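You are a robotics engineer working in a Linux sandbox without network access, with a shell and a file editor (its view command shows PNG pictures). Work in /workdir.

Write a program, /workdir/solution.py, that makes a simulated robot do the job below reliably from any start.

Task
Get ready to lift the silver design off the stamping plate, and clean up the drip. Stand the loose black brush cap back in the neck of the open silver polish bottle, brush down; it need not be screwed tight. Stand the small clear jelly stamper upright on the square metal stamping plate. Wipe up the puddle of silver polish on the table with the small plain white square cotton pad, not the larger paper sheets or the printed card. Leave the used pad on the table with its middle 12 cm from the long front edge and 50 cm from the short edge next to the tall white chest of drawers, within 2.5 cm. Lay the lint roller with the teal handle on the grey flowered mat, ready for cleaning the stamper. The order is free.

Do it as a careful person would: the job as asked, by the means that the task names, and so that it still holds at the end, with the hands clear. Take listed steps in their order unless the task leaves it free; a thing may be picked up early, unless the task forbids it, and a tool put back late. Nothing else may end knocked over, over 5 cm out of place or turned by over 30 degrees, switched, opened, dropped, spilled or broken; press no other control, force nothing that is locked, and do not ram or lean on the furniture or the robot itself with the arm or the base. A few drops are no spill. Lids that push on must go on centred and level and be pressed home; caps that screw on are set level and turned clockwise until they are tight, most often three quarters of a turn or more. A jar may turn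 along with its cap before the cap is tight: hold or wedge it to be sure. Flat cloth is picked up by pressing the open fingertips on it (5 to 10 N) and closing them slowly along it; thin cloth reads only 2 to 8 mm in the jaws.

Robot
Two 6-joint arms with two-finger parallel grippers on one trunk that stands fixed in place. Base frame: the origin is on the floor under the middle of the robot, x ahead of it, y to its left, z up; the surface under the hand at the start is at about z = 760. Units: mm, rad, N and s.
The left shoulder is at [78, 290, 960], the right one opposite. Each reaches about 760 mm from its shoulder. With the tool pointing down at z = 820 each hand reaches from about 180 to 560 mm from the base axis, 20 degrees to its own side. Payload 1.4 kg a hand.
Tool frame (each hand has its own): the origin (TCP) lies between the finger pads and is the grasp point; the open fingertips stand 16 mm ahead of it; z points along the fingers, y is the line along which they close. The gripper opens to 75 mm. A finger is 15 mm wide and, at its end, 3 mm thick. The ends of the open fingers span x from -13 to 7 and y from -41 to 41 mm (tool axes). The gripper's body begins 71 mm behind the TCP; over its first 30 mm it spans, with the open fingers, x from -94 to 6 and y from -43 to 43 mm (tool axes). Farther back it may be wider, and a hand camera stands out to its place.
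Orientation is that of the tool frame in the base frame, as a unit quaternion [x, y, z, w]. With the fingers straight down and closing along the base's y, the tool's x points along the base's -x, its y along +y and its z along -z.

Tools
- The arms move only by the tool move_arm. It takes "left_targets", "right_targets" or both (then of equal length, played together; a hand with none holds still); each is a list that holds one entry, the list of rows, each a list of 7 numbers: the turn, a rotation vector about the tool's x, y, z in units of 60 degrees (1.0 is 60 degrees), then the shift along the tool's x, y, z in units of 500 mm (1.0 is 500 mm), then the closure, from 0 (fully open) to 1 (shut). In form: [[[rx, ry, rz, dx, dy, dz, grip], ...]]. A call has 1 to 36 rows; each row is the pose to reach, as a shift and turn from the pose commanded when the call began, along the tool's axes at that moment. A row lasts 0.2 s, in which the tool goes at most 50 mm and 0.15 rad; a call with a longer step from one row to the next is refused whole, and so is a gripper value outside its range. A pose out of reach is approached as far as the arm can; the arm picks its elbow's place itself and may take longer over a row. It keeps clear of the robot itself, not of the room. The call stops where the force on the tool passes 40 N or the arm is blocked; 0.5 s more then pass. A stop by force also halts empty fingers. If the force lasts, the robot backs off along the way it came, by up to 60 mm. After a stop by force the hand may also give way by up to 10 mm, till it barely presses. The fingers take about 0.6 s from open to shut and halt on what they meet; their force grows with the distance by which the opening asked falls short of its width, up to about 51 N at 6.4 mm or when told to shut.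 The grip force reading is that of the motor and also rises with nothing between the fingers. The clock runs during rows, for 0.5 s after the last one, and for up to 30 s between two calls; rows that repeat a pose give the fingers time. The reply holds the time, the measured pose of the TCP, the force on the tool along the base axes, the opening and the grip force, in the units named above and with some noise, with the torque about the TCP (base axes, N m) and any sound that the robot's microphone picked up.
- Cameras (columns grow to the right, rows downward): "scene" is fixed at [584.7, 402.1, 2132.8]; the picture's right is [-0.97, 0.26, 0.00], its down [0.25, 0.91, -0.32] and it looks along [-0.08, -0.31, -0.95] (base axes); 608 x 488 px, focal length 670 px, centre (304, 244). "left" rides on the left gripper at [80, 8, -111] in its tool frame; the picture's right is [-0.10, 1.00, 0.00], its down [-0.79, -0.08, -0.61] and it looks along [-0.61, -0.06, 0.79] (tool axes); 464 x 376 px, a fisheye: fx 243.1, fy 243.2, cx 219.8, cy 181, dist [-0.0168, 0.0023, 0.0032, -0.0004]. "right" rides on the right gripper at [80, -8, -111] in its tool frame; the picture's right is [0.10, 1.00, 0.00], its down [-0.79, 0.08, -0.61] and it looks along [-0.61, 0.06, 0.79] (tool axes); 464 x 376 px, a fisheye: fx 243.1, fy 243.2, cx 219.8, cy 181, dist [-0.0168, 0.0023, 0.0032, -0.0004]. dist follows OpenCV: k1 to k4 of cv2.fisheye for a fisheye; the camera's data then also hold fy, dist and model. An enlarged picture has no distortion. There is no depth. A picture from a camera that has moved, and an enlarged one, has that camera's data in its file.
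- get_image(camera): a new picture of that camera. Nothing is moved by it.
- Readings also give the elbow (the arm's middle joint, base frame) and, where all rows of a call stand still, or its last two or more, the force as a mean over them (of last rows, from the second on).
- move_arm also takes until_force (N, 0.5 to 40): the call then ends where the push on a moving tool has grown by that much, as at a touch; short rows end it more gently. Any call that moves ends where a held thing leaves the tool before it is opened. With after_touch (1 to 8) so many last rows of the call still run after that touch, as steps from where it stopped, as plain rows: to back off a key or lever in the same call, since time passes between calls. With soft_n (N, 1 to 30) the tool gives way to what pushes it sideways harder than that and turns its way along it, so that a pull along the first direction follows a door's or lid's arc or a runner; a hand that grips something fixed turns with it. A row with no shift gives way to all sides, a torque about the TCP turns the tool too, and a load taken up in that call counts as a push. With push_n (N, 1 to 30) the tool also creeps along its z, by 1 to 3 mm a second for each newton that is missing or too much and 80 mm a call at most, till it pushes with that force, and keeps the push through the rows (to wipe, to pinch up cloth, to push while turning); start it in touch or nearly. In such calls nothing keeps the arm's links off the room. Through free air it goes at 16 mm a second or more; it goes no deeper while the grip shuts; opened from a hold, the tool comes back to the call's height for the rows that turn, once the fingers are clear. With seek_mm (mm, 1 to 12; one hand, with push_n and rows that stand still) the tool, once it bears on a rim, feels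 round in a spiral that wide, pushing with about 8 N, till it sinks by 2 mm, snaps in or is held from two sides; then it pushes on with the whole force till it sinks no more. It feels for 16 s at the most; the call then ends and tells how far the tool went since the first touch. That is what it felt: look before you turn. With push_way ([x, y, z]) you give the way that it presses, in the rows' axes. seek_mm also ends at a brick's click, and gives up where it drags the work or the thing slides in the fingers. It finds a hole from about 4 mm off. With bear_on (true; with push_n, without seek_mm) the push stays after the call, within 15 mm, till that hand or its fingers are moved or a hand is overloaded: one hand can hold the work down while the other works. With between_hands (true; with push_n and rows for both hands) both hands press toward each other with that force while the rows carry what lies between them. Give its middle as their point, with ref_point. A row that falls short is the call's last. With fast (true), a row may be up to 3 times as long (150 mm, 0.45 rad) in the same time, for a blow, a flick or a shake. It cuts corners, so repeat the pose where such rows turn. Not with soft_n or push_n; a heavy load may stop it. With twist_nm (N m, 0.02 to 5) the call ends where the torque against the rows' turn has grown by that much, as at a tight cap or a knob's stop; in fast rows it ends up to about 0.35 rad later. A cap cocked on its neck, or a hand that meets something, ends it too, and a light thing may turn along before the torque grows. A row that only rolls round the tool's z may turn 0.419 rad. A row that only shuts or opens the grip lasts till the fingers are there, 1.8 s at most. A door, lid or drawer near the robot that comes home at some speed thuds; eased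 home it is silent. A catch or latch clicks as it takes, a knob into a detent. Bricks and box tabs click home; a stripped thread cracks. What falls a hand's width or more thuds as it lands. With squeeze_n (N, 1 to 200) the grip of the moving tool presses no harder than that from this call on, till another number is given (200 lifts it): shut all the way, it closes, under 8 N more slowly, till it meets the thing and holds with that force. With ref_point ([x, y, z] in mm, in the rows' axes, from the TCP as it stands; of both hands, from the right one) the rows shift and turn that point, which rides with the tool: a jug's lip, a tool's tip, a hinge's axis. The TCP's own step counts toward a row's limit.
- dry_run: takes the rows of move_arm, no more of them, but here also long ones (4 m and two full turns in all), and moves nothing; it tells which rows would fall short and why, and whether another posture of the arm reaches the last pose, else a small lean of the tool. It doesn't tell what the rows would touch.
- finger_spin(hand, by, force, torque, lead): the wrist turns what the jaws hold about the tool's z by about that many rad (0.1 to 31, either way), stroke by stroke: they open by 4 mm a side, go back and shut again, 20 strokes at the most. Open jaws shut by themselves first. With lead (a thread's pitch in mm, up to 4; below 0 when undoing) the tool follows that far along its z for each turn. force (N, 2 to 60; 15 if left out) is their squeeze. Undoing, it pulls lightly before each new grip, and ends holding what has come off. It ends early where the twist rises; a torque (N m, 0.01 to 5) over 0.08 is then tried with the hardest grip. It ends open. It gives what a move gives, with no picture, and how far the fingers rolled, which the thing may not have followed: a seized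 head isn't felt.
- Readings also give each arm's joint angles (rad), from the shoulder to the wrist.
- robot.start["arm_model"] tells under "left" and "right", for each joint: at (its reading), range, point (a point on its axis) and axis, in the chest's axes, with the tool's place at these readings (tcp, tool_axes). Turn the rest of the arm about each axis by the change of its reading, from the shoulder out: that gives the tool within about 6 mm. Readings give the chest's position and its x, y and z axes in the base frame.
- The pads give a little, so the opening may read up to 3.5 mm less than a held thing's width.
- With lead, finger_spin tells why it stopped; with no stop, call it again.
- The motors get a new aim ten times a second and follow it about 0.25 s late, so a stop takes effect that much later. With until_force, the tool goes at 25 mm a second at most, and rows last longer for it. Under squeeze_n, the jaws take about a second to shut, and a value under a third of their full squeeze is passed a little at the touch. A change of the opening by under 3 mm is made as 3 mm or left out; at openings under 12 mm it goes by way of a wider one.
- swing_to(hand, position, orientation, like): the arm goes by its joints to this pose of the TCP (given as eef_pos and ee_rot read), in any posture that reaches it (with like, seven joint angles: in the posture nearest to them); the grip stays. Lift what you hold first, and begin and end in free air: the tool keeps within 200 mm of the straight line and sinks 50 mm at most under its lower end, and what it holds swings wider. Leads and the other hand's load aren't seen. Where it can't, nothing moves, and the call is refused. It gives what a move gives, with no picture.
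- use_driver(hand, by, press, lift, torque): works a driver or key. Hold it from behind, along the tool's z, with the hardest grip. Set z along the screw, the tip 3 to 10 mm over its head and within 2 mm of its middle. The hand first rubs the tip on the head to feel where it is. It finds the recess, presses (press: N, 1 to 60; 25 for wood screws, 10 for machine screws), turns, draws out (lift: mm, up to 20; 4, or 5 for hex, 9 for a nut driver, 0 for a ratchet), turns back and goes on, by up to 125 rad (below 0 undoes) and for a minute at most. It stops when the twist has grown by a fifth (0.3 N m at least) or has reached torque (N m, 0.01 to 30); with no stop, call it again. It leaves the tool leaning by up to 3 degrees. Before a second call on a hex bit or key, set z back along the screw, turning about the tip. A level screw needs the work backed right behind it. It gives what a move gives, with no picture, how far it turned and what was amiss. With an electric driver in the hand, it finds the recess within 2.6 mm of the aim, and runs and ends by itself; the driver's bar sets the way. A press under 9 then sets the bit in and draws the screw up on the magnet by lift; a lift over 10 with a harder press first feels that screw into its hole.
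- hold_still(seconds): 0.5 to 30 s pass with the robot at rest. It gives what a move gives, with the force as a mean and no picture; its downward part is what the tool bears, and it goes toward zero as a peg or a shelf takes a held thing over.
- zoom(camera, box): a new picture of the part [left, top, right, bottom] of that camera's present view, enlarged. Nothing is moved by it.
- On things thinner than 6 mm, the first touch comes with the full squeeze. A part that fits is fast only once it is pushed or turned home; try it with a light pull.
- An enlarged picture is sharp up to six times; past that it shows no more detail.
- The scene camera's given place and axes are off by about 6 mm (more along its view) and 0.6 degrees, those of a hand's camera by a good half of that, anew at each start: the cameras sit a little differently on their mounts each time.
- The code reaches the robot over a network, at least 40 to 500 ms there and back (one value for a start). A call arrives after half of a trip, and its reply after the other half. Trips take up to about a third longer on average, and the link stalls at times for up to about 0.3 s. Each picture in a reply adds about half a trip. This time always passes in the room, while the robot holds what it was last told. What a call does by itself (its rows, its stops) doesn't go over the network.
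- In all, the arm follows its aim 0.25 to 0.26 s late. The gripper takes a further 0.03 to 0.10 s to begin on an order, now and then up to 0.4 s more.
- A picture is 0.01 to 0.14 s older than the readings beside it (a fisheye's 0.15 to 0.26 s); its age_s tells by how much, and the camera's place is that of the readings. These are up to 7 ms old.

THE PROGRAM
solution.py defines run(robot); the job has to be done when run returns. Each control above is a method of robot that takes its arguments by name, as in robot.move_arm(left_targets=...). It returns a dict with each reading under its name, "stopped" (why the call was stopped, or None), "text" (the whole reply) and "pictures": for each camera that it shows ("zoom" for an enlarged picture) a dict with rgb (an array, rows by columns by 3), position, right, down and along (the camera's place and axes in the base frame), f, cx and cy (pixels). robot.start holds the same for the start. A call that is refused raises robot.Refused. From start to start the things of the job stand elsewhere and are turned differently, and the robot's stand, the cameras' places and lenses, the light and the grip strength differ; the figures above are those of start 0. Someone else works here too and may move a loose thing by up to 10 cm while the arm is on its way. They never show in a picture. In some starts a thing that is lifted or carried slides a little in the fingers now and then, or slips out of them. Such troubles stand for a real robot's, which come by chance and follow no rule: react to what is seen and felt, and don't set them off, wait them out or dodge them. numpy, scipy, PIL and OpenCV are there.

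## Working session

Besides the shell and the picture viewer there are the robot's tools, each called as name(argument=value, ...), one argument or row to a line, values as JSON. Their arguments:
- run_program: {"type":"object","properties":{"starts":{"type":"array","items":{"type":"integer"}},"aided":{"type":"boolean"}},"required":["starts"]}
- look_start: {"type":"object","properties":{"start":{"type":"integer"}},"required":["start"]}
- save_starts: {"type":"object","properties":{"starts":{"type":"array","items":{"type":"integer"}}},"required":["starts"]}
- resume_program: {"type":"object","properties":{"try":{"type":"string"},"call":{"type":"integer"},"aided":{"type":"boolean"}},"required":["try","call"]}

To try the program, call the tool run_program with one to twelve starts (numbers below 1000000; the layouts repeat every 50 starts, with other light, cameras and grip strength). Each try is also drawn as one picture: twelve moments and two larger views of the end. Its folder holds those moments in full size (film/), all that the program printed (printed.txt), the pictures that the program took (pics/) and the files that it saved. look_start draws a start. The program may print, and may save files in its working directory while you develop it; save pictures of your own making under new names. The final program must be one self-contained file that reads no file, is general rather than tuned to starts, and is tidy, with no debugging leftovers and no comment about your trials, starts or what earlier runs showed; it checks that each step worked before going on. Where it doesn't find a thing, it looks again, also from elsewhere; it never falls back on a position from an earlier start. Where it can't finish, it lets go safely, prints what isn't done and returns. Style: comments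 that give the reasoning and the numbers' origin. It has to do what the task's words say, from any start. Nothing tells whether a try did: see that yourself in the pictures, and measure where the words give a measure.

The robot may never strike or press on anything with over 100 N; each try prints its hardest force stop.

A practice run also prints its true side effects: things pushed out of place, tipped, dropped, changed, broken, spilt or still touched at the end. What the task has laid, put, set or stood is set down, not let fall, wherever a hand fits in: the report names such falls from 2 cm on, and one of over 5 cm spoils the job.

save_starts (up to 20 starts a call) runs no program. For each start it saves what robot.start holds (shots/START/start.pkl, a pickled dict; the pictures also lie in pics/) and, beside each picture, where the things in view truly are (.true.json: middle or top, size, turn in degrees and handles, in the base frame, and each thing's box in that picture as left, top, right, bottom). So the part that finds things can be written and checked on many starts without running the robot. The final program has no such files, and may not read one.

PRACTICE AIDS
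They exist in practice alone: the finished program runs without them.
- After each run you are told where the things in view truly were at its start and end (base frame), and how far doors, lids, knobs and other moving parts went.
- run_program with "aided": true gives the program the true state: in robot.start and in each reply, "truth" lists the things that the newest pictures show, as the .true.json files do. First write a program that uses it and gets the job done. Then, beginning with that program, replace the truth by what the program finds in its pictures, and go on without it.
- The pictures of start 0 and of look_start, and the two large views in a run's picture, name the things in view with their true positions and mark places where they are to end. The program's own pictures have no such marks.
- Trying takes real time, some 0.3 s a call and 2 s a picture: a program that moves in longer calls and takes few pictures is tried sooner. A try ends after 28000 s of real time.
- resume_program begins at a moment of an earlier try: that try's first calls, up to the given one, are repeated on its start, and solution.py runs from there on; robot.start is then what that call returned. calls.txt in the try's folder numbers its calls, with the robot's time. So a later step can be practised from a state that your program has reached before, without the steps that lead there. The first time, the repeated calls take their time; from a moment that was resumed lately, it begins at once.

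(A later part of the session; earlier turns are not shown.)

View /workdir/start0/pics/000_scene.png

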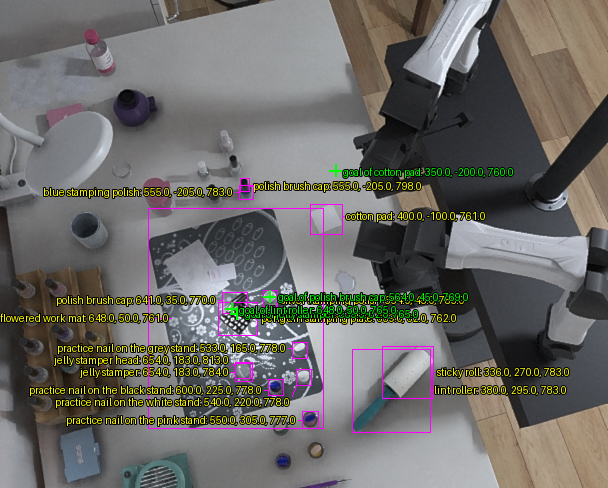

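```bash
cd /workdir; cat data.py tools.py; cat exp8.py | head -40; ls runs | tail -30; ls runs/027_start1; sed -n 1,60p runs/027_start1/log.txt | cut -c1-220
```

```text
from tools import *
import dev,sys,glob,time;M=dev.load();globals().update({k:v for k,v in M.__dict__.items() if not k.startswith('__')})
from tools import tile
np.set_printoptions(precision=2,suppress=True,linewidth=170)
RUNS=[f'026_start{s}' for s in (0,2,3,5,7,10,11,14,17,23,25,28)]+['019_start8','016_start1','016_start4','019_start27']
def load(run):
    V=dev.views(run,M);e=[v for v in V if v.tag=='mat'][0].extra;c=e['centre'];s=int(run.split('start')[1]);T={}
    for cam in ['scene','left','right']:
        for o in json.load(open(f'/workdir/shots/{s}/pics/000_{cam}.true.json'))['things']:
            if o['name']=='polish brush cap' and o['tilt']<30: continue
            T[o['name']]=o
    m=np.array(T['flowered work mat']['centre'])
    W=lambda p: c+turn(2,e['yaw'])@(np.array(p,float)-m)
    return V,c,e['yaw'],T,m,W
def tag(V,*t): return [v for v in V if v.tag in t]
def label(im,s): im=np.ascontiguousarray(im);cv2.putText(im,str(s),(3,14),0,.45,(255,255,0));return im
import json,pickle,numpy as np,cv2
from PIL import Image
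def truth(s):
    return json.load(open(f'shots/{s}/pics/000_scene.true.json'))['things']
def start(s):
    return pickle.load(open(f'shots/{s}/start.pkl','rb'))
def grid(ims,cols):
    h=max(i.shape[0] for i in ims);w=max(i.shape[1] for i in ims)
    rows=(len(ims)+cols-1)//cols
    out=np.zeros((rows*h,cols*w,3),np.uint8)
    for k,i in enumerate(ims):
        if i.ndim==2: i=np.dstack([i]*3)
        out[(k//cols)*h:(k//cols)*h+i.shape[0],(k%cols)*w:(k%cols)*w+i.shape[1]]=i
    return out
def save(p,a): Image.fromarray(np.ascontiguousarray(a)).save(p)

def plot(series,w=600,h=200,title=''):
    """series: list of y arrays or (x,y)"""
    im=np.full((h,w,3),255,np.uint8);S=[(np.arange(len(s)),np.array(s,float)) if not isinstance(s,tuple) else s for s in series]
    xs=np.concatenate([s[0] for s in S]);ys=np.concatenate([s[1] for s in S]);x0,x1,y0,y1=np.nanmin(xs),np.nanmax(xs),np.nanmin(ys),np.nanmax(ys)
    for (x,y),c in zip(S,[(0,0,0),(255,0,0),(0,160,0),(0,0,255),(255,128,0),(160,0,160)]):
        k=np.isfinite(y);P=np.stack([5+(x[k]-x0)/(x1-x0+1e-9)*(w-10),h-5-(y[k]-y0)/(y1-y0+1e-9)*(h-20)],1)
        cv2.polylines(im,[np.int32(P*16)],False,c,1,cv2.LINE_AA,4)
    cv2.putText(im,f'{title} y {y0:.3g}..{y1:.3g}',(3,11),0,.4,(0,0,0),1);cv2.rectangle(im,(0,0),(w-1,h-1),(180,180,180));return im

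def draw(view,lines,im=None,col=(255,0,0),scale=2):
    im=cv2.resize(view.rgb,None,fx=scale,fy=scale,interpolation=cv2.INTER_CUBIC) if im is None else im
    for l in lines:
        for u in (view.pixels(l).reshape(-1,2)+.5)*scale-.5:
            if np.abs(u).max()<5000: cv2.circle(im,tuple(int(x) for x in np.round(u*16)),16,col,-1,cv2.LINE_AA,4)
    return im
def mk(M,d):
    v=M.View.__new__(M.View);v.__dict__.update(d);return v
def bright(im,g=.6): return np.uint8(255*(im/255.)**g)
tile=grid
import os
if os.path.exists('/workdir/v/a.png') and os.getcwd()=='/workdir': os.remove('/workdir/v/a.png')
import os,devrun,dev,pickle;from devrun import M,log,ST
globals().update({k:v for k,v in M.__dict__.items() if not k.startswith('__') and k not in('run','print')})
def run(robot):
    np.set_printoptions(precision=1,suppress=True,linewidth=250,formatter={'float':lambda x:f'{x:4.0f}'})
    robot=ST['r']=dev.Rec(robot);a=Arm(robot,'right');p=np.array([500,0,890.]);R=leaning(.9,.5);assert np.isfinite(stretch(a,p,R))
    a.swing([a.solve(p,R)[0]]);q0=a.joints();p0,R0=a.aim;E=np.eye(6)
    for j,st,n in ((2,.002,20),(2,.005,10),(1,.002,22),(3,.002,10),(0,.001,12),(4,.002,10)):
        for sg,rng in ((1,range(1,n+1)),(-1,range(n-1,-1,-1))):
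            Q=[]
            for k in rng: a.play([a.forward(q0+E[j]*st*k)]);Q.append((a.joints()-q0)*1e3)
            Q=np.array(Q);log(f'j{j} aim',np.array(rng)*st*1e3);log('   got',Q[:,j],' others ptp',np.ptp(Q,axis=0))
    np.set_printoptions(formatter={'float':lambda x:f'{x:5.1f}'})
    for v in (1,2.5,5):
        out=[]
        for d in (0,2,4,6,8,10,12,15,18,22,26,30):
            a.play([(p0+45*UP,R0)]*2+[(p0+(45-k*2.5)*UP,R0) for k in range(1,11)]);h0=a.reading()[0];robot.hold_still(seconds=2)
            n=max(1,round(d/v));a.play([(p0+(20-d*(k+1)/n)*UP,R0) for k in range(n)]);out.append(np.r_[d,h0-p0,a.reading()[0]-p0+d*UP]);a.play([(p0+15*UP,R0)])
        log('speed',v,'\n',np.array(out).T)
029_start19
029_start4
029_start6
029_start9
030_start1
030_start13
030_start6
030_start9
031_start1
031_start6
031_start9
032_start1
032_start6
032_start9
033_start0
033_start1
033_start13
033_start19
033_start2
033_start4
033_start6
033_start9
034_start1
034_start8
035_start1
036_start1
037_start1
037_start4
037_start8
038_start1
calls.pkl
calls.txt
film
film.png
log.txt
pics
printed.txt
solution.py
views.pkl
[57] SURVEY open bottle [-92.1 -12.1] | plate [-8.8 11.6 36.6] | brush cap [-20.5 -20.5  25.1] | stamper [ 12.9 183. ] | lint roller [-216.5  329.  -129.3] | cotton pad [-248.1 -150.4    8. ] stands 3 puddles [1199] scor
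[57] ERRAND the brush cap right cost 1.0 lean at place 56 grip [-11.3  -0.5 780.4] goal [ 593.9 -361.7   57.2] 153
[61]    fit the brush cap moved [ 0.2 -0.2] [0.] score 0.57 reach 12 camz 892
[73]   settle 3.4/3 z 810 [-1.4 -0.9 -3. ] F [2.3, 2.0, -1.5]
[74]    fit the brush cap moved [-0.2 -0.2] [0.] score 0.62 reach 4 camz 851
[77]   settle 1.3/1.5 z 790 [-0.8 -1.  -0.1] F [-1.8, -1.4, 0.5]
[78]    fit the brush cap moved [0.1 0. ] [0.] score 0.56 reach 2 camz 833
[81]   settle 0.8/1 z 780 [0.3 0.6 0.4] F [1.1, -0.1, 2.2]
[82]   jaws 0 15.1
[87]   travelled, height 28 w 15.1
[88]    grip slip [-1.   0.5  0.8] 0.0 q 0.55 w 15.1
[91]    grip slip [-0.9  0.5  0.7] 0.4 q 0.51 w 15.1
[91]    fit the open bottle moved [-1.6 -1.1] [] score 0.18 reach 6 camz 1021
[96]   travelled, height 28 w 15.1
[105]   settle 0.6/2 z 791 [0.1 0.3 0.5] F [-3.0, -2.1, 1.3]
[106]    grip slip [-0.8 -0.1  0.5] -14.8 q 0.57 w 15.1
[112]   settle 0.8/1.5 z 783 [-0.7  0.   0.4] F [4.9, 2.3, -1.8]
[118]   settle 1.6/2 z 779 [-1.  -0.3  1.2] F [-5.0, -3.1, 1.7]
[119]   jaws 28.0 28.3
[120]   jaws 28.0 28.3
[124] Could not stand the brush cap in the bottle this time: the open bottle is not where it was
[139] SURVEY open bottle [-92.1 -12.1] | plate [-8.7 11.6 36.6] | brush cap [-15.9 -17.8  24.7] | stamper [ 12.9 183. ] | lint roller [-216.4  329.1 -129.3] | cotton pad [-248.1 -150.4    8. ] stands 3 puddles [1204] sco
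[139] ERRAND the brush cap right cost 0.9 lean at place 54 grip [-11.9  -0.5 780.3] goal [ 593.9 -361.7   57.2] 153
[143]    fit the brush cap moved [ 0.2 -0.2] [0.7] score 0.58 reach 12 camz 887
[146]   settle 2.0/3 z 810 [-1.2  0.3  1.6] F [-4.7, -1.8, 1.1]
[147]    fit the brush cap moved [ 0.2 -0.1] [-0.7] score 0.54 reach 4 camz 849
[150]   settle 1.2/1.5 z 790 [ 0.1  0.2 -1.2] F [-5.8, -4.4, 1.0]
[151]    fit the brush cap moved [-0.8 -0.4] [-0.4] score 0.50 reach 2 camz 827
[154]   settle 0.9/1 z 780 [-0.1 -0.7  0.5] F [-1.6, -0.6, 1.6]
[155]   jaws 0 15.1
[160]   travelled, height 30 w 15.1
[161]    grip slip [2.2 0.8 1.2] 26.2 q 0.36 w 15.1
[166]   travelled, height 39 w 14.8
[178]   settle 101.6/2 z 792 [-86.4 -52.7  -8.7] F [-1.5, -0.7, 4.8]
[179]    grip slip [0.8 0.7 1.8] 4.1 q 0.54 w 15.4
[185]   settle 2.1/1.5 z 785 [ 2.1 -0.2 -0.5] F [7.9, 3.2, 0.1]
[191]   settle 4.1/2 z 781 [0.8 1.  3.9] F [-6.6, -4.3, 2.3]
[192]   jaws 28.0 28.3
[193]   jaws 28.0 28.3
[197] Could not stand the brush cap in the bottle this time: the brush cap has turned in the fingers
[212] SURVEY open bottle [-91.1 -11.6] | plate [-7.8 12.4 36.8] | brush cap [-11.4 -15.4  24.4] | stamper [ 13.8 183.7] | lint roller [-216.4  329.1 -129.3] | cotton pad [-248.1 -150.4    8. ] stands 3 puddles [1202] sco
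[212] ERRAND the stamper left cost 1.0 lean at place 40 grip [  0.   0. 801.] goal [  -7.8   12.4 -760. ] -90
[216]    fit the stamper moved [0.8 0.2] [] score 0.46 reach 12 camz 902
[225]   settle 2.7/3 z 831 [-0.8  1.6 -2. ] F [0.1, 0.1, -2.2]
[226]    fit the stamper moved [ 0.  -0.2] [] score 0.40 reach 4 camz 861
[238]   settle 4.3/1.5 z 811 [-2.2 -0.2 -3.7] F [8.1, -0.8, -0.7]
[239]    fit the stamper moved [0.1 0.2] [] score 0.33 reach 2 camz 840
[251]   settle 2.4/1 z 801 [-1.3  0.3 -2. ] F [-3.1, 1.0, 0.1]
[252]   jaws 0 32.5
[257]   travelled, height 21 w 32.5
[258]    grip slip [-0.4 -0.4 -0.1] 0.0 q 0.31 w 32.5
[259]    fit the plate moved [-1.4  1.3] [-0.8] score 0.28 reach 6 camz 856
[264]   travelled, height 15 w 32.5
[273]   settle 1.8/2 z 811 [0.2 0.8 1.6] F [9.7, -2.7, -2.7]
[274]    grip slip [-0.  -0.2 -0.8] 0.4 q 0.33 w 32.5
[280]   settle 0.7/1.5 z 803 [-0.4  0.5 -0.2] F [5.1, -2.0, 1.0]
[286]   settle 2.5/2 z 799 [1.5 0.  2. ] F [-1.4, 0.4, 1.1]
[287]   jaws 50.0 50.4
[288]   jaws 50.0 50.4
[292] Could not stand the stamper on the plate this time: the plate is not where it was
```

```bash
cd /workdir; python3 - <<'E'
from data import *
from ov import *
ims=[]
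for run,ns in (('027_start1',(88,91,106,161,179)),('027_start8',(97,191))):
    V=dev.views(run,M)
    for v in V:
        if v.tag=='grip' and v.extra['n'] in ns:
            print(run,v.extra['n'],v.rgb.shape,v.f)
            k=400/v.rgb.shape[1]; ims.append(label(cv2.resize(bright(v.rgb,.55),None,fx=k,fy=k,interpolation=cv2.INTER_AREA),v.extra['n']))
save('v/a.png',tile(ims,4))
E
```

```text
027_start1 88 (464, 464, 3) [1265.6 1265.6]
027_start1 91 (464, 464, 3) [937.4 937.4]
027_start1 106 (464, 464, 3) [1265.6 1265.6]
027_start1 161 (464, 464, 3) [1288.4 1288.4]
027_start1 179 (464, 464, 3) [1288.4 1288.4]
027_start8 97 (464, 464, 3) [1351.5 1351.5]
027_start8 191 (464, 464, 3) [1296.2 1296.2]
```

View /workdir/v/a.png

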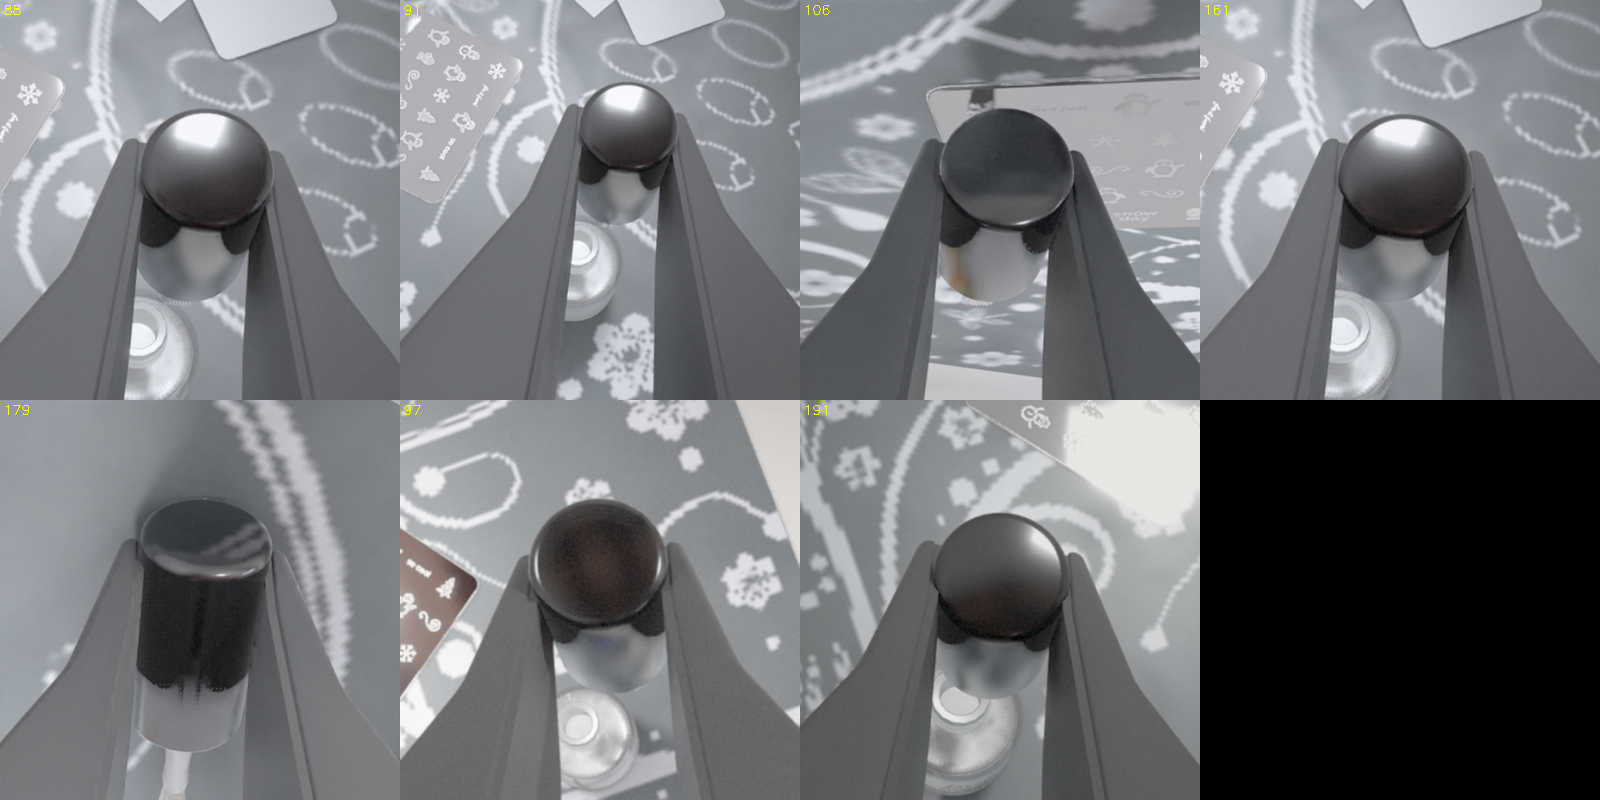

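```bash
cd /workdir; cat t29.py; grep -h MEASURE runs/033_start{9,19,6,13}/log.txt; python3 - <<'E'
from data import *
ims=[]
for s in (9,19,6,13):
    V=dev.views(f'033_start{s}',M)
    for v in tag(V,'m0','m1'):
        im=v.rgb.astype(float);m=np.median(im,axis=(0,1));im=np.uint8(np.clip((im/m-1)*3*128+150,0,255))
        ims.append(label(cv2.resize(im,None,fx=.58,fy=.58,interpolation=cv2.INTER_AREA),f'{s} {v.tag}'))
save('v/a.png',tile(ims,4))
E
```

```text
from data import *
ims=[]
for run in sys.argv[1:]:
    V=dev.views(run,M);t=open(f'runs/{run}/printed.txt').read().strip()[:30]
    for v in [v for v in V if v.tag[0]=='w' and v.tag!='wideplan']: ims.append(label(cv2.resize(bright(v.rgb[0:340,50:430],.8),(250,224),interpolation=cv2.INTER_AREA),run[9:]+v.tag+' '+t))
    for v in [v for v in V if v.tag[0]=='m' and v.tag[1:].isdigit() and v.tag!='m0']:
        ims.append(label(cv2.resize(np.uint8(np.clip((v.rgb[90:390,200:535]/np.median(v.rgb[:,300:],axis=(0,1))-.6)/.6,0,1)*255),(250,224),interpolation=cv2.INTER_AREA),run[9:]+v.tag))
save('v/a.png',tile(ims,6))
[38] MEASURE 0 [np.float64(1160.25)] bead [-0.   0.3] pad [  -0.5 -150. ]
[65] MEASURE 1 [np.float64(311.0)] bead [-13.7  52.7] pad [  3.3 -25.7]
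[49] MEASURE 0 [np.float64(621.75)] bead [-1.6  7.6] pad [   1.5 -151.5]
[80] MEASURE 1 [np.float64(10.0), np.float64(39.25), np.float64(14.75)] bead [-17.9  50.7] pad [  6.  -27.3]
[46] MEASURE 0 [np.float64(1164.0)] bead [-0.2  0.5] pad [   0.7 -149.9]
[73] MEASURE 1 [np.float64(119.0)] bead [-1.6 39.1] pad [  6.5 -20. ]
[40] MEASURE 0 [np.float64(1182.75)] bead [-0.3  0.7] pad [   0.7 -149.7]
[67] MEASURE 1 [np.float64(171.75)] bead [-6.1 39.5] pad [  3.9 -24.2]
```

View /workdir/v/a.png

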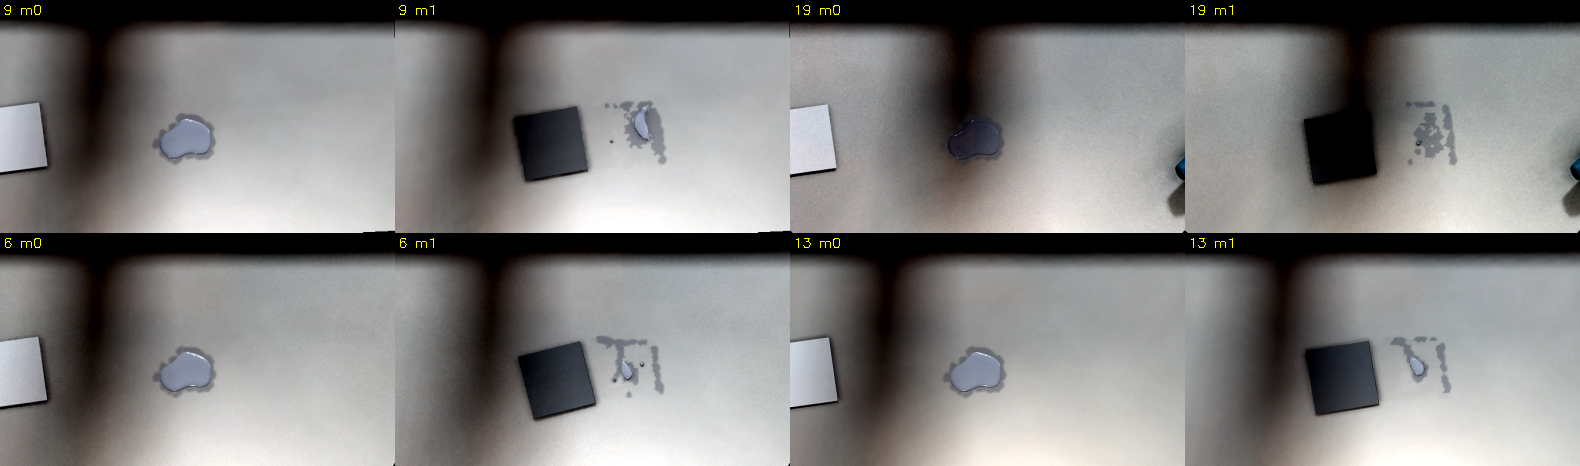

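```bash
cd /workdir; cp -r src src_027; python3 - <<'E'
s=open('src/c_arm.py').read()
s=s.replace('''    # Half the band within which a joint sticks while its aim moves (measured; taken a little short).
    STICK = np.array([0.0015, 0.0105, 0.0035, 0.002, 0.003, 0.0025])
''','')
s=s.replace('''        self.aim, self.band = self.forward(self.joints()), np.zeros(6)

    def lag(self):
        return self.inverse(*self.aim)[0] - self.joints()
''','''        self.aim = self.forward(self.joints())
''')
a=s.index('    def shift(self');b=s.index('    def jaws(self')
s=s[:a]+'''    def glide(self, stops, step=2.5, R=None, **options):
        """Goes through true places near by, at step mm a row, and turns to R if that is far off.

        The aim keeps the lead that it has on the tool, so the joints' friction costs nothing as long
        as they keep their direction. A turn reverses some of them, and spoils the place by 2 mm.
        """
        p, axes = self.pose()
        turning = rotvec((axes if R is None else R) @ axes.T)
        turning *= np.linalg.norm(turning) > 0.035
        path = np.vstack([p, stops])
        lengths = np.linalg.norm(np.diff(path, axis=0, prepend=path[:1]), axis=1).cumsum()
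        parts = np.linspace(0, 1, int(max(lengths[-1] / step, np.linalg.norm(turning) / 0.03)) + 2)
        points = np.stack([np.interp(parts * lengths[-1], lengths, c) for c in path.T], 1)
        q, _ = self.solve(points, spin(parts[:, None] * turning) @ axes)
        self.play(list(zip(*self.forward(self.feasible(self.inverse(*self.aim)[0] + q[1:] - q[0])))), **options)

    def settle(self, p, R, within=3.0, tries=4):
        """Comes down to a pose, and corrects by sight till it is within so many mm (twice that in height)."""
        for _ in range(tries):
            self.glide(p, R=R)
            self.locate()
            miss = np.linalg.norm((self.pose()[0] - p) / [1, 1, 2])
            if miss < within:
                return
        if miss > 5:
            raise Trouble(f"the {self.side} hand does not get to where it is sent")

    def rise(self, height):
        """The aim goes 8 mm farther than the tool is to, for the play of the joints as they reverse."""
        p = self.pose()[0]
        self.glide([raised(self, p, h) + 8 * UP for h in (10, height)], 6)

'''+s[b:]
open('src/c_arm.py','w').write(s)
E
cat > t34.py <<'E'
from data import *
from ov import *
def capfit(v,prior=.06,verbose=False):
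    e=v.extra;p,R=e['taken'];view=v.placed(*e['mount']);eye=e['mount'][0]
    top=(np.array([-CAP.radius,0,CAP.z])-p)@R;axis=np.array([1.,0,0])@R
    lines=[arc(top+.8*axis,axis,8.0,eye,count=25),arc(top+32*axis,axis,CAP_RADIUS,eye,-1.2,1.2,25)]
    los=unit((top-eye)*[1,0,1]);B=np.array([np.cross([0,1,0],los),[0,1,0],los])
    def moved(v): return [(l-top)@turn(1,-v[:,3])+top+(v[:,:3]@B)[:,None] for l in lines]
    def score(v): return edges.score(moved(v))-(np.array([.02,.02,.03,prior])*np.log1p((v/[1.5,.7,1.5,.04])**2)).sum(-1)
    s=np.zeros(4)
    for blur,reach,step,h in ((.6,[10,0,12,.6],[.7,1,3,.03],0),(.2,[.8,.8,3,.03],[.2,.2,1,.01],2)):
        edges=Edges(view,max(1.2,blur*view.f[0]/140));s,q=search(score,s,reach,step,h)
    L=[l[0] for l in moved(s[None])]
    return s,q,[edges.score([l]) for l in L],L
if __name__=='__main__':
  ims=[]
  for run,ns in (('027_start1',(88,91,106,161,179)),('027_start8',(97,191))):
    V=dev.views(run,M)
    for v in V:
        if v.tag=='grip' and v.extra['n'] in ns:
            t=time.time();s,q,parts,L=capfit(v);print(run,v.extra['n'],s[:3],np.degrees(s[3]).round(1),round(q,2),np.round(parts,2),round(time.time()-t,1))
            k=400/v.rgb.shape[1];im=cv2.resize(bright(v.rgb,.55),None,fx=k,fy=k,interpolation=cv2.INTER_AREA);draw(v.placed(*v.extra['mount']),L,im,scale=k);ims.append(label(im,v.extra['n']))
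  save('v/a.png',tile(ims,4))
E
python3 t34.py
```

```text
027_start1 88 [ 0.1  0.1 -0.5] -0.6 0.8 [0.7 0.9] 0.1
027_start1 91 [ 0.05  0.05 -0.75] -0.4 0.74 [0.74 0.76] 0.1
027_start1 106 [0.1  0.15 0.25] -0.9 0.78 [0.86 0.72] 0.1
027_start1 161 [-0.8  -0.25 -3.25] 1.0 0.61 [0.81 0.56] 0.1
027_start1 179 [ 1.9  -0.35 -0.25] -2.7 0.34 [0.44 0.39] 0.1
027_start8 97 [ 2.3 -0.3 -0.5] -3.9 0.48 [0.58 0.6 ] 0.1
027_start8 191 [-0.15 -0.3  -1.5 ] 0.6 0.65 [0.63 0.73] 0.1
```

View /workdir/v/a.png

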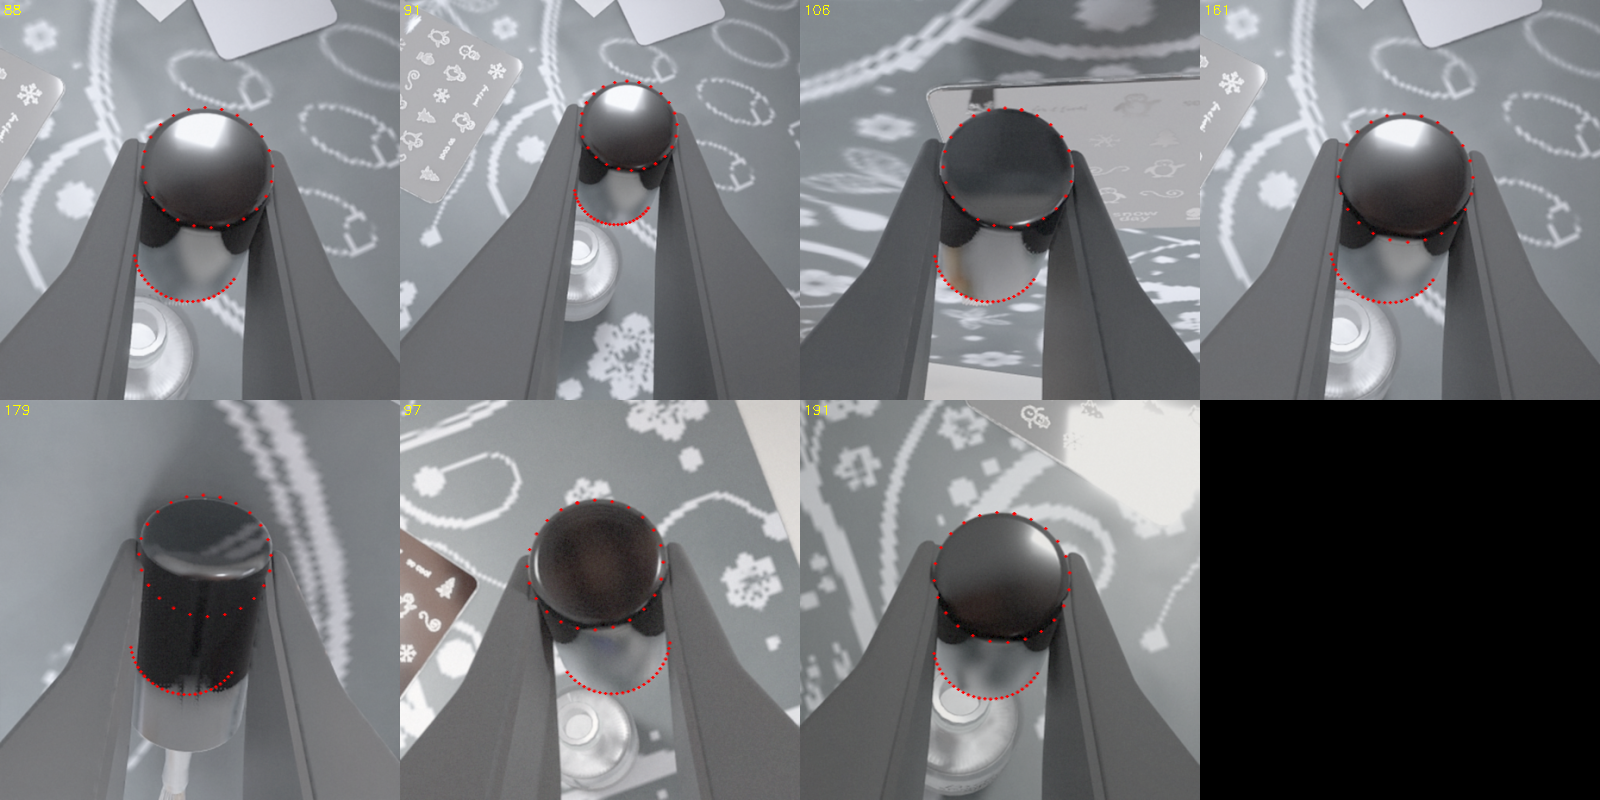

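```bash
cd /workdir; for r in runs/029* runs/03[0-3]*; do echo $r $(head -c 60 $r/printed.txt | tr '\n' ' ') $(grep -h MEASURE $r/log.txt | sed 's/.*pad//' | tr '\n' ' '); done; python3 - <<'E'
import dev
C=dev.calls('019_start8')
for c in C[::-1]:
    if c[2].get('truth'):
        for o in c[2]['truth']:
            if 'cap' in o['name'] or 'silver' in o['name'] or 'roll' in o['name']: print(o)
        break
E
```

```text
runs/029_start1 dab Trouble('the cotton pad is not where it was')
runs/029_start13 hard Refused('row 1 steps farther than a row can; nothing mo
runs/029_start19 slide+dab Trouble('the cotton pad is not where it was')
runs/029_start4 held
runs/029_start6 fast Trouble('the cotton pad is not where it was')
runs/029_start9 light
runs/030_start1 sides Refused('row 1 steps farther than a row can; nothing m [ 0.7 -150. ] [ 1.3 -35.7] [-7.8 65.3]
runs/030_start13 long Refused('row 1 steps farther than a row can; nothing mo [ 0.7 -149.7]
runs/030_start6 strokes [ 0.7 -149.9] [ -5.4 -39.5]
runs/030_start9 spiral [ -0.5 -150. ] [ -3.3 -97.5]
runs/031_start1 1 1 [ 0.7 -150. ] [ 6.5 -13.1] [ -74. -132.5] [ -30. -116.9] [-3.4 5.1] [-8.2 7.5] [-10.4 14.1]
runs/031_start6 1 5 [ 0.7 -149.9] [ 4.5 -15.9] [-1.2 10.6] [-4.6 6.6] [-4.3 0.1] [ 3.2 11.1] [-0.8 14.7]
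runs/031_start9 5 2 [ -0.5 -150. ] [ 7.3 -7.6] [-8. 12.2] [ 3.4 12.7] [-6.9 -0.2] [-7.4 10.8] [-8.4 -0.5]
runs/032_start1 1 5 [ 0.6 -150. ] [ 5.9 -11.6] [-8.1 15.7] [ -57.2 -138. ] [ -50.2 -134.4] [ -54.3 -136.6]
runs/032_start6 1 10 Trouble('neither arm can slide the pad along its way') [ 0.8 -149.9] [ 6.6 -13.2] [-74.4 155.7]
runs/032_start9 3 20 [ -0.6 -149.9] [ 11.8 -32.6] [-11. 17.4] [ -50.2 -130.5] [ -57.2 -133.1] [ -52.2 -126.8]
runs/033_start0 1 1.5 3 [ 1.5 -150. ] [ -1.4 -30. ]
runs/033_start1 1 3 None [ 0.6 -150. ] [ 6.2 -22.9]
runs/033_start13 9 5 None [ 0.7 -149.7] [ 3.9 -24.2]
runs/033_start19 1 5 1.5 [ 1.5 -151.5] [ 6. -27.3]
runs/033_start2 7 2 pinch [ 1.2 -150.4] [-69.5 151.8]
runs/033_start4 1 7 None [ 1. -150.5] [ 4.1 -26. ]
runs/033_start6 4 5 None [ 0.7 -149.9] [ 6.5 -20. ]
runs/033_start9 1 5 None [ -0.5 -150. ] [ 3.3 -25.7]
{'name': 'polish brush cap', 'centre': [541.0, -15.0, 770.0], 'size': [16.0, 16.0, 61.0], 'yaw': 32.0, 'tilt': 90, 'foot_top_z': [762.0, 778.0]}
{'name': 'silver stamping polish', 'centre': [482.0, 77.0, 785.0], 'size': [28.0, 28.0, 47.0], 'yaw': -80.0, 'tilt': 0, 'foot_top_z': [761.0, 808.0]}
{'name': 'lint roller', 'centre': [268.0, 289.0, 783.0], 'size': [213.0, 32.0, 24.0], 'yaw': 38.0, 'tilt': 0, 'foot_top_z': [771.0, 795.0]}
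{'name': 'sticky roll', 'centre': [308.0, 321.0, 783.0], 'moves': 'turns', 'axis': [0.78, 0.62, 0.0], 'pivot': [268.0, 289.0, 783.0], 'now': -0.0, 'shut_open': [0.0, 360.0]}
{'name': 'polish brush cap', 'centre': [470.0, -380.0, 798.0], 'size': [16.0, 16.0, 61.0], 'yaw': -59.0, 'tilt': 0, 'foot_top_z': [767.0, 828.0]}
{'name': 'polish brush cap', 'centre': [465.0, -315.0, 798.0], 'size': [16.0, 16.0, 61.0], 'yaw': -101.0, 'tilt': 0, 'foot_top_z': [767.0, 828.0]}
{'name': 'polish brush cap', 'centre': [455.0, -255.0, 798.0], 'size': [16.0, 16.0, 61.0], 'yaw': -115.0, 'tilt': 0, 'foot_top_z': [767.0, 828.0]}
```

```bash
cd /workdir; tail -12 runs/032_start6/log.txt | cut -c1-200; ls runs/032_start6/film; python3 - <<'E'
from data import *
V=dev.views('032_start6',M);print([v.tag for v in V if v.tag not in('mat','wideplan')])
ims=[label(cv2.resize(bright(v.rgb,.7),(330,300)),v.tag+str(v.extra.get('n',''))) for v in V if v.tag[0] in 'wmf' and v.tag not in('mat','wideplan')]
C=dev.calls('032_start6');ns=[n for n,c in enumerate(C) if c[2]['pictures'] and c[0]=='get_image'][-3:]
ims=ims[-7:]+[label(cv2.resize(bright(dev.rgb('032_start6',n,C),.7),(330,300)),n) for n in ns]
save('v/a.png',tile(ims,5))
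E
```

```text
  File "/workdir/exp6.py", line 37, in run_
    new(24,push)
    ~~~^^^^^^^^^
  File "/workdir/exp6.py", line 20, in new
    e=st['e']=PadSlide([a],S,[(*goal,5)]);e.OPENING,e.PUSH=op,push;a.swing([a.aside(300,400,.5),a.solve(*e.over(130))[0]],opening=op);e.press();return e
              ~~~~~~~~^^^^^^^^^^^^^^^^^^^
  File "/workdir/devrun.py", line 11, in g
    r=f(*a,**k)
  File "/tmp/built_6264.py", line 1437, in __init__
    raise Trouble("neither arm can slide the pad along its way")
main.Trouble: neither arm can slide the pad along its way

00_0s.png
01_13s.png
02_41s.png
03_57s.png
04_77s.png
05_92s.png
06_111s.png
07_127s.png
08_143s.png
09_161s.png
10_190s.png
11_208s.png
['m0', 'fit', 'fit', 'm1', 'fit', 'fit', 'm2']
```

View /workdir/v/a.png

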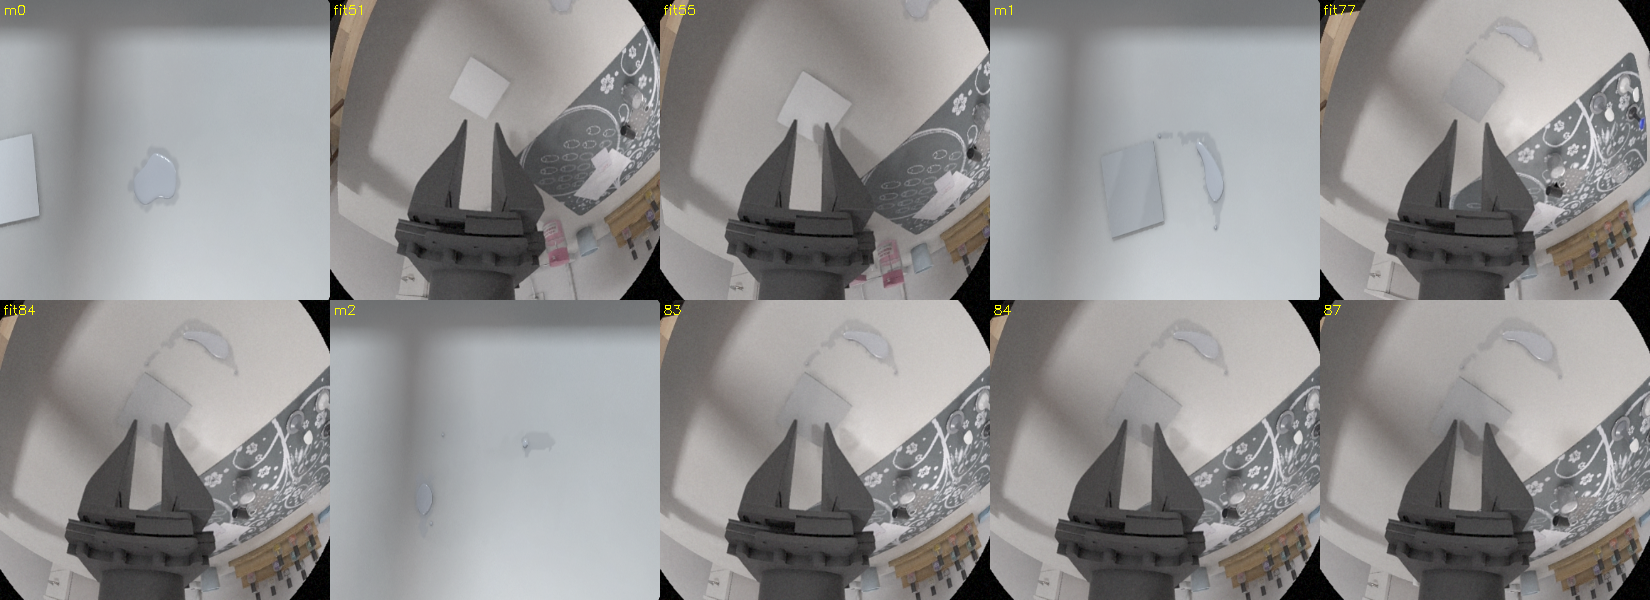

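```bash
cd /workdir; python3 - <<'E'
from data import *
ims=[np.array(Image.open(f'runs/032_start6/film/{f}').convert('RGB')) for f in ('10_190s.png','11_208s.png')];print(ims[0].shape)
save('v/a.png',tile([cv2.resize(i,None,fx=700/i.shape[1],fy=700/i.shape[1]) for i in ims],2))
C=dev.calls('032_start6')
for n,c in enumerate(C):
    if n>86 and c[0]=='move_arm': print(n,{k:v for k,v in c[1].items() if 'targ' not in k},len(list(c[1].values())[0][0]),c[2]['right_eef_pos'],c[2]['right_width'],c[2]['right_grip_force'],c[2]['stopped'],c[2]['text'][:0])
E
```

```text
(400, 640, 3)
88 {} 2 [356.4, 43.3, 782.8] 23.9 0.1 None 
89 {'push_n': 1} 8 [355.8, 42.5, 778.7] 23.9 0.0 None 
90 {'push_n': 1} 16 [302.9, 57.1, 780.3] 23.8 0.1 None 
91 {'push_n': 1} 8 [283.6, 48.8, 780.8] 23.8 0.0 None 
92 {'push_n': 1} 28 [269.1, 168.6, 781.4] 23.9 0.0 None 
93 {'push_n': 1} 4 [277.5, 185.7, 781.5] 23.9 0.0 None 
94 {'push_n': 1} 11 [324.2, 190.5, 781.4] 23.9 0.1 None 
95 {'push_n': 1} 4 [330.7, 187.4, 780.6] 23.9 0.2 None 
96 {'push_n': 1} 4 [333.5, 186.2, 780.6] 23.9 0.1 None 
97 {'push_n': 1} 4 [335.6, 185.7, 780.7] 23.9 0.1 None 
98 {'push_n': 1} 4 [335.7, 185.7, 780.6] 23.9 0.2 None 
99 {'push_n': 1} 21 [365.5, 38.5, 779.5] 23.8 0.0 None 
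100 {'push_n': 1} 4 [355.2, 16.3, 779.5] 23.6 0.1 None 
101 {'push_n': 1} 8 [344.8, 35.2, 778.7] 23.9 0.0 None 
102 {'push_n': 1} 8 [339.4, 72.8, 779.3] 23.9 0.1 None 
103 {} 9 [339.4, 70.3, 819.4] 23.9 0.0 None 
104 {} 7 [340.3, 73.6, 824.1] 23.9 0.2 None 
105 {} 9 [340.4, 73.3, 909.2] 23.9 0.0 None 
106 {} 28 [129.0, -490.2, 1002.6] 23.9 0.1 None 
```

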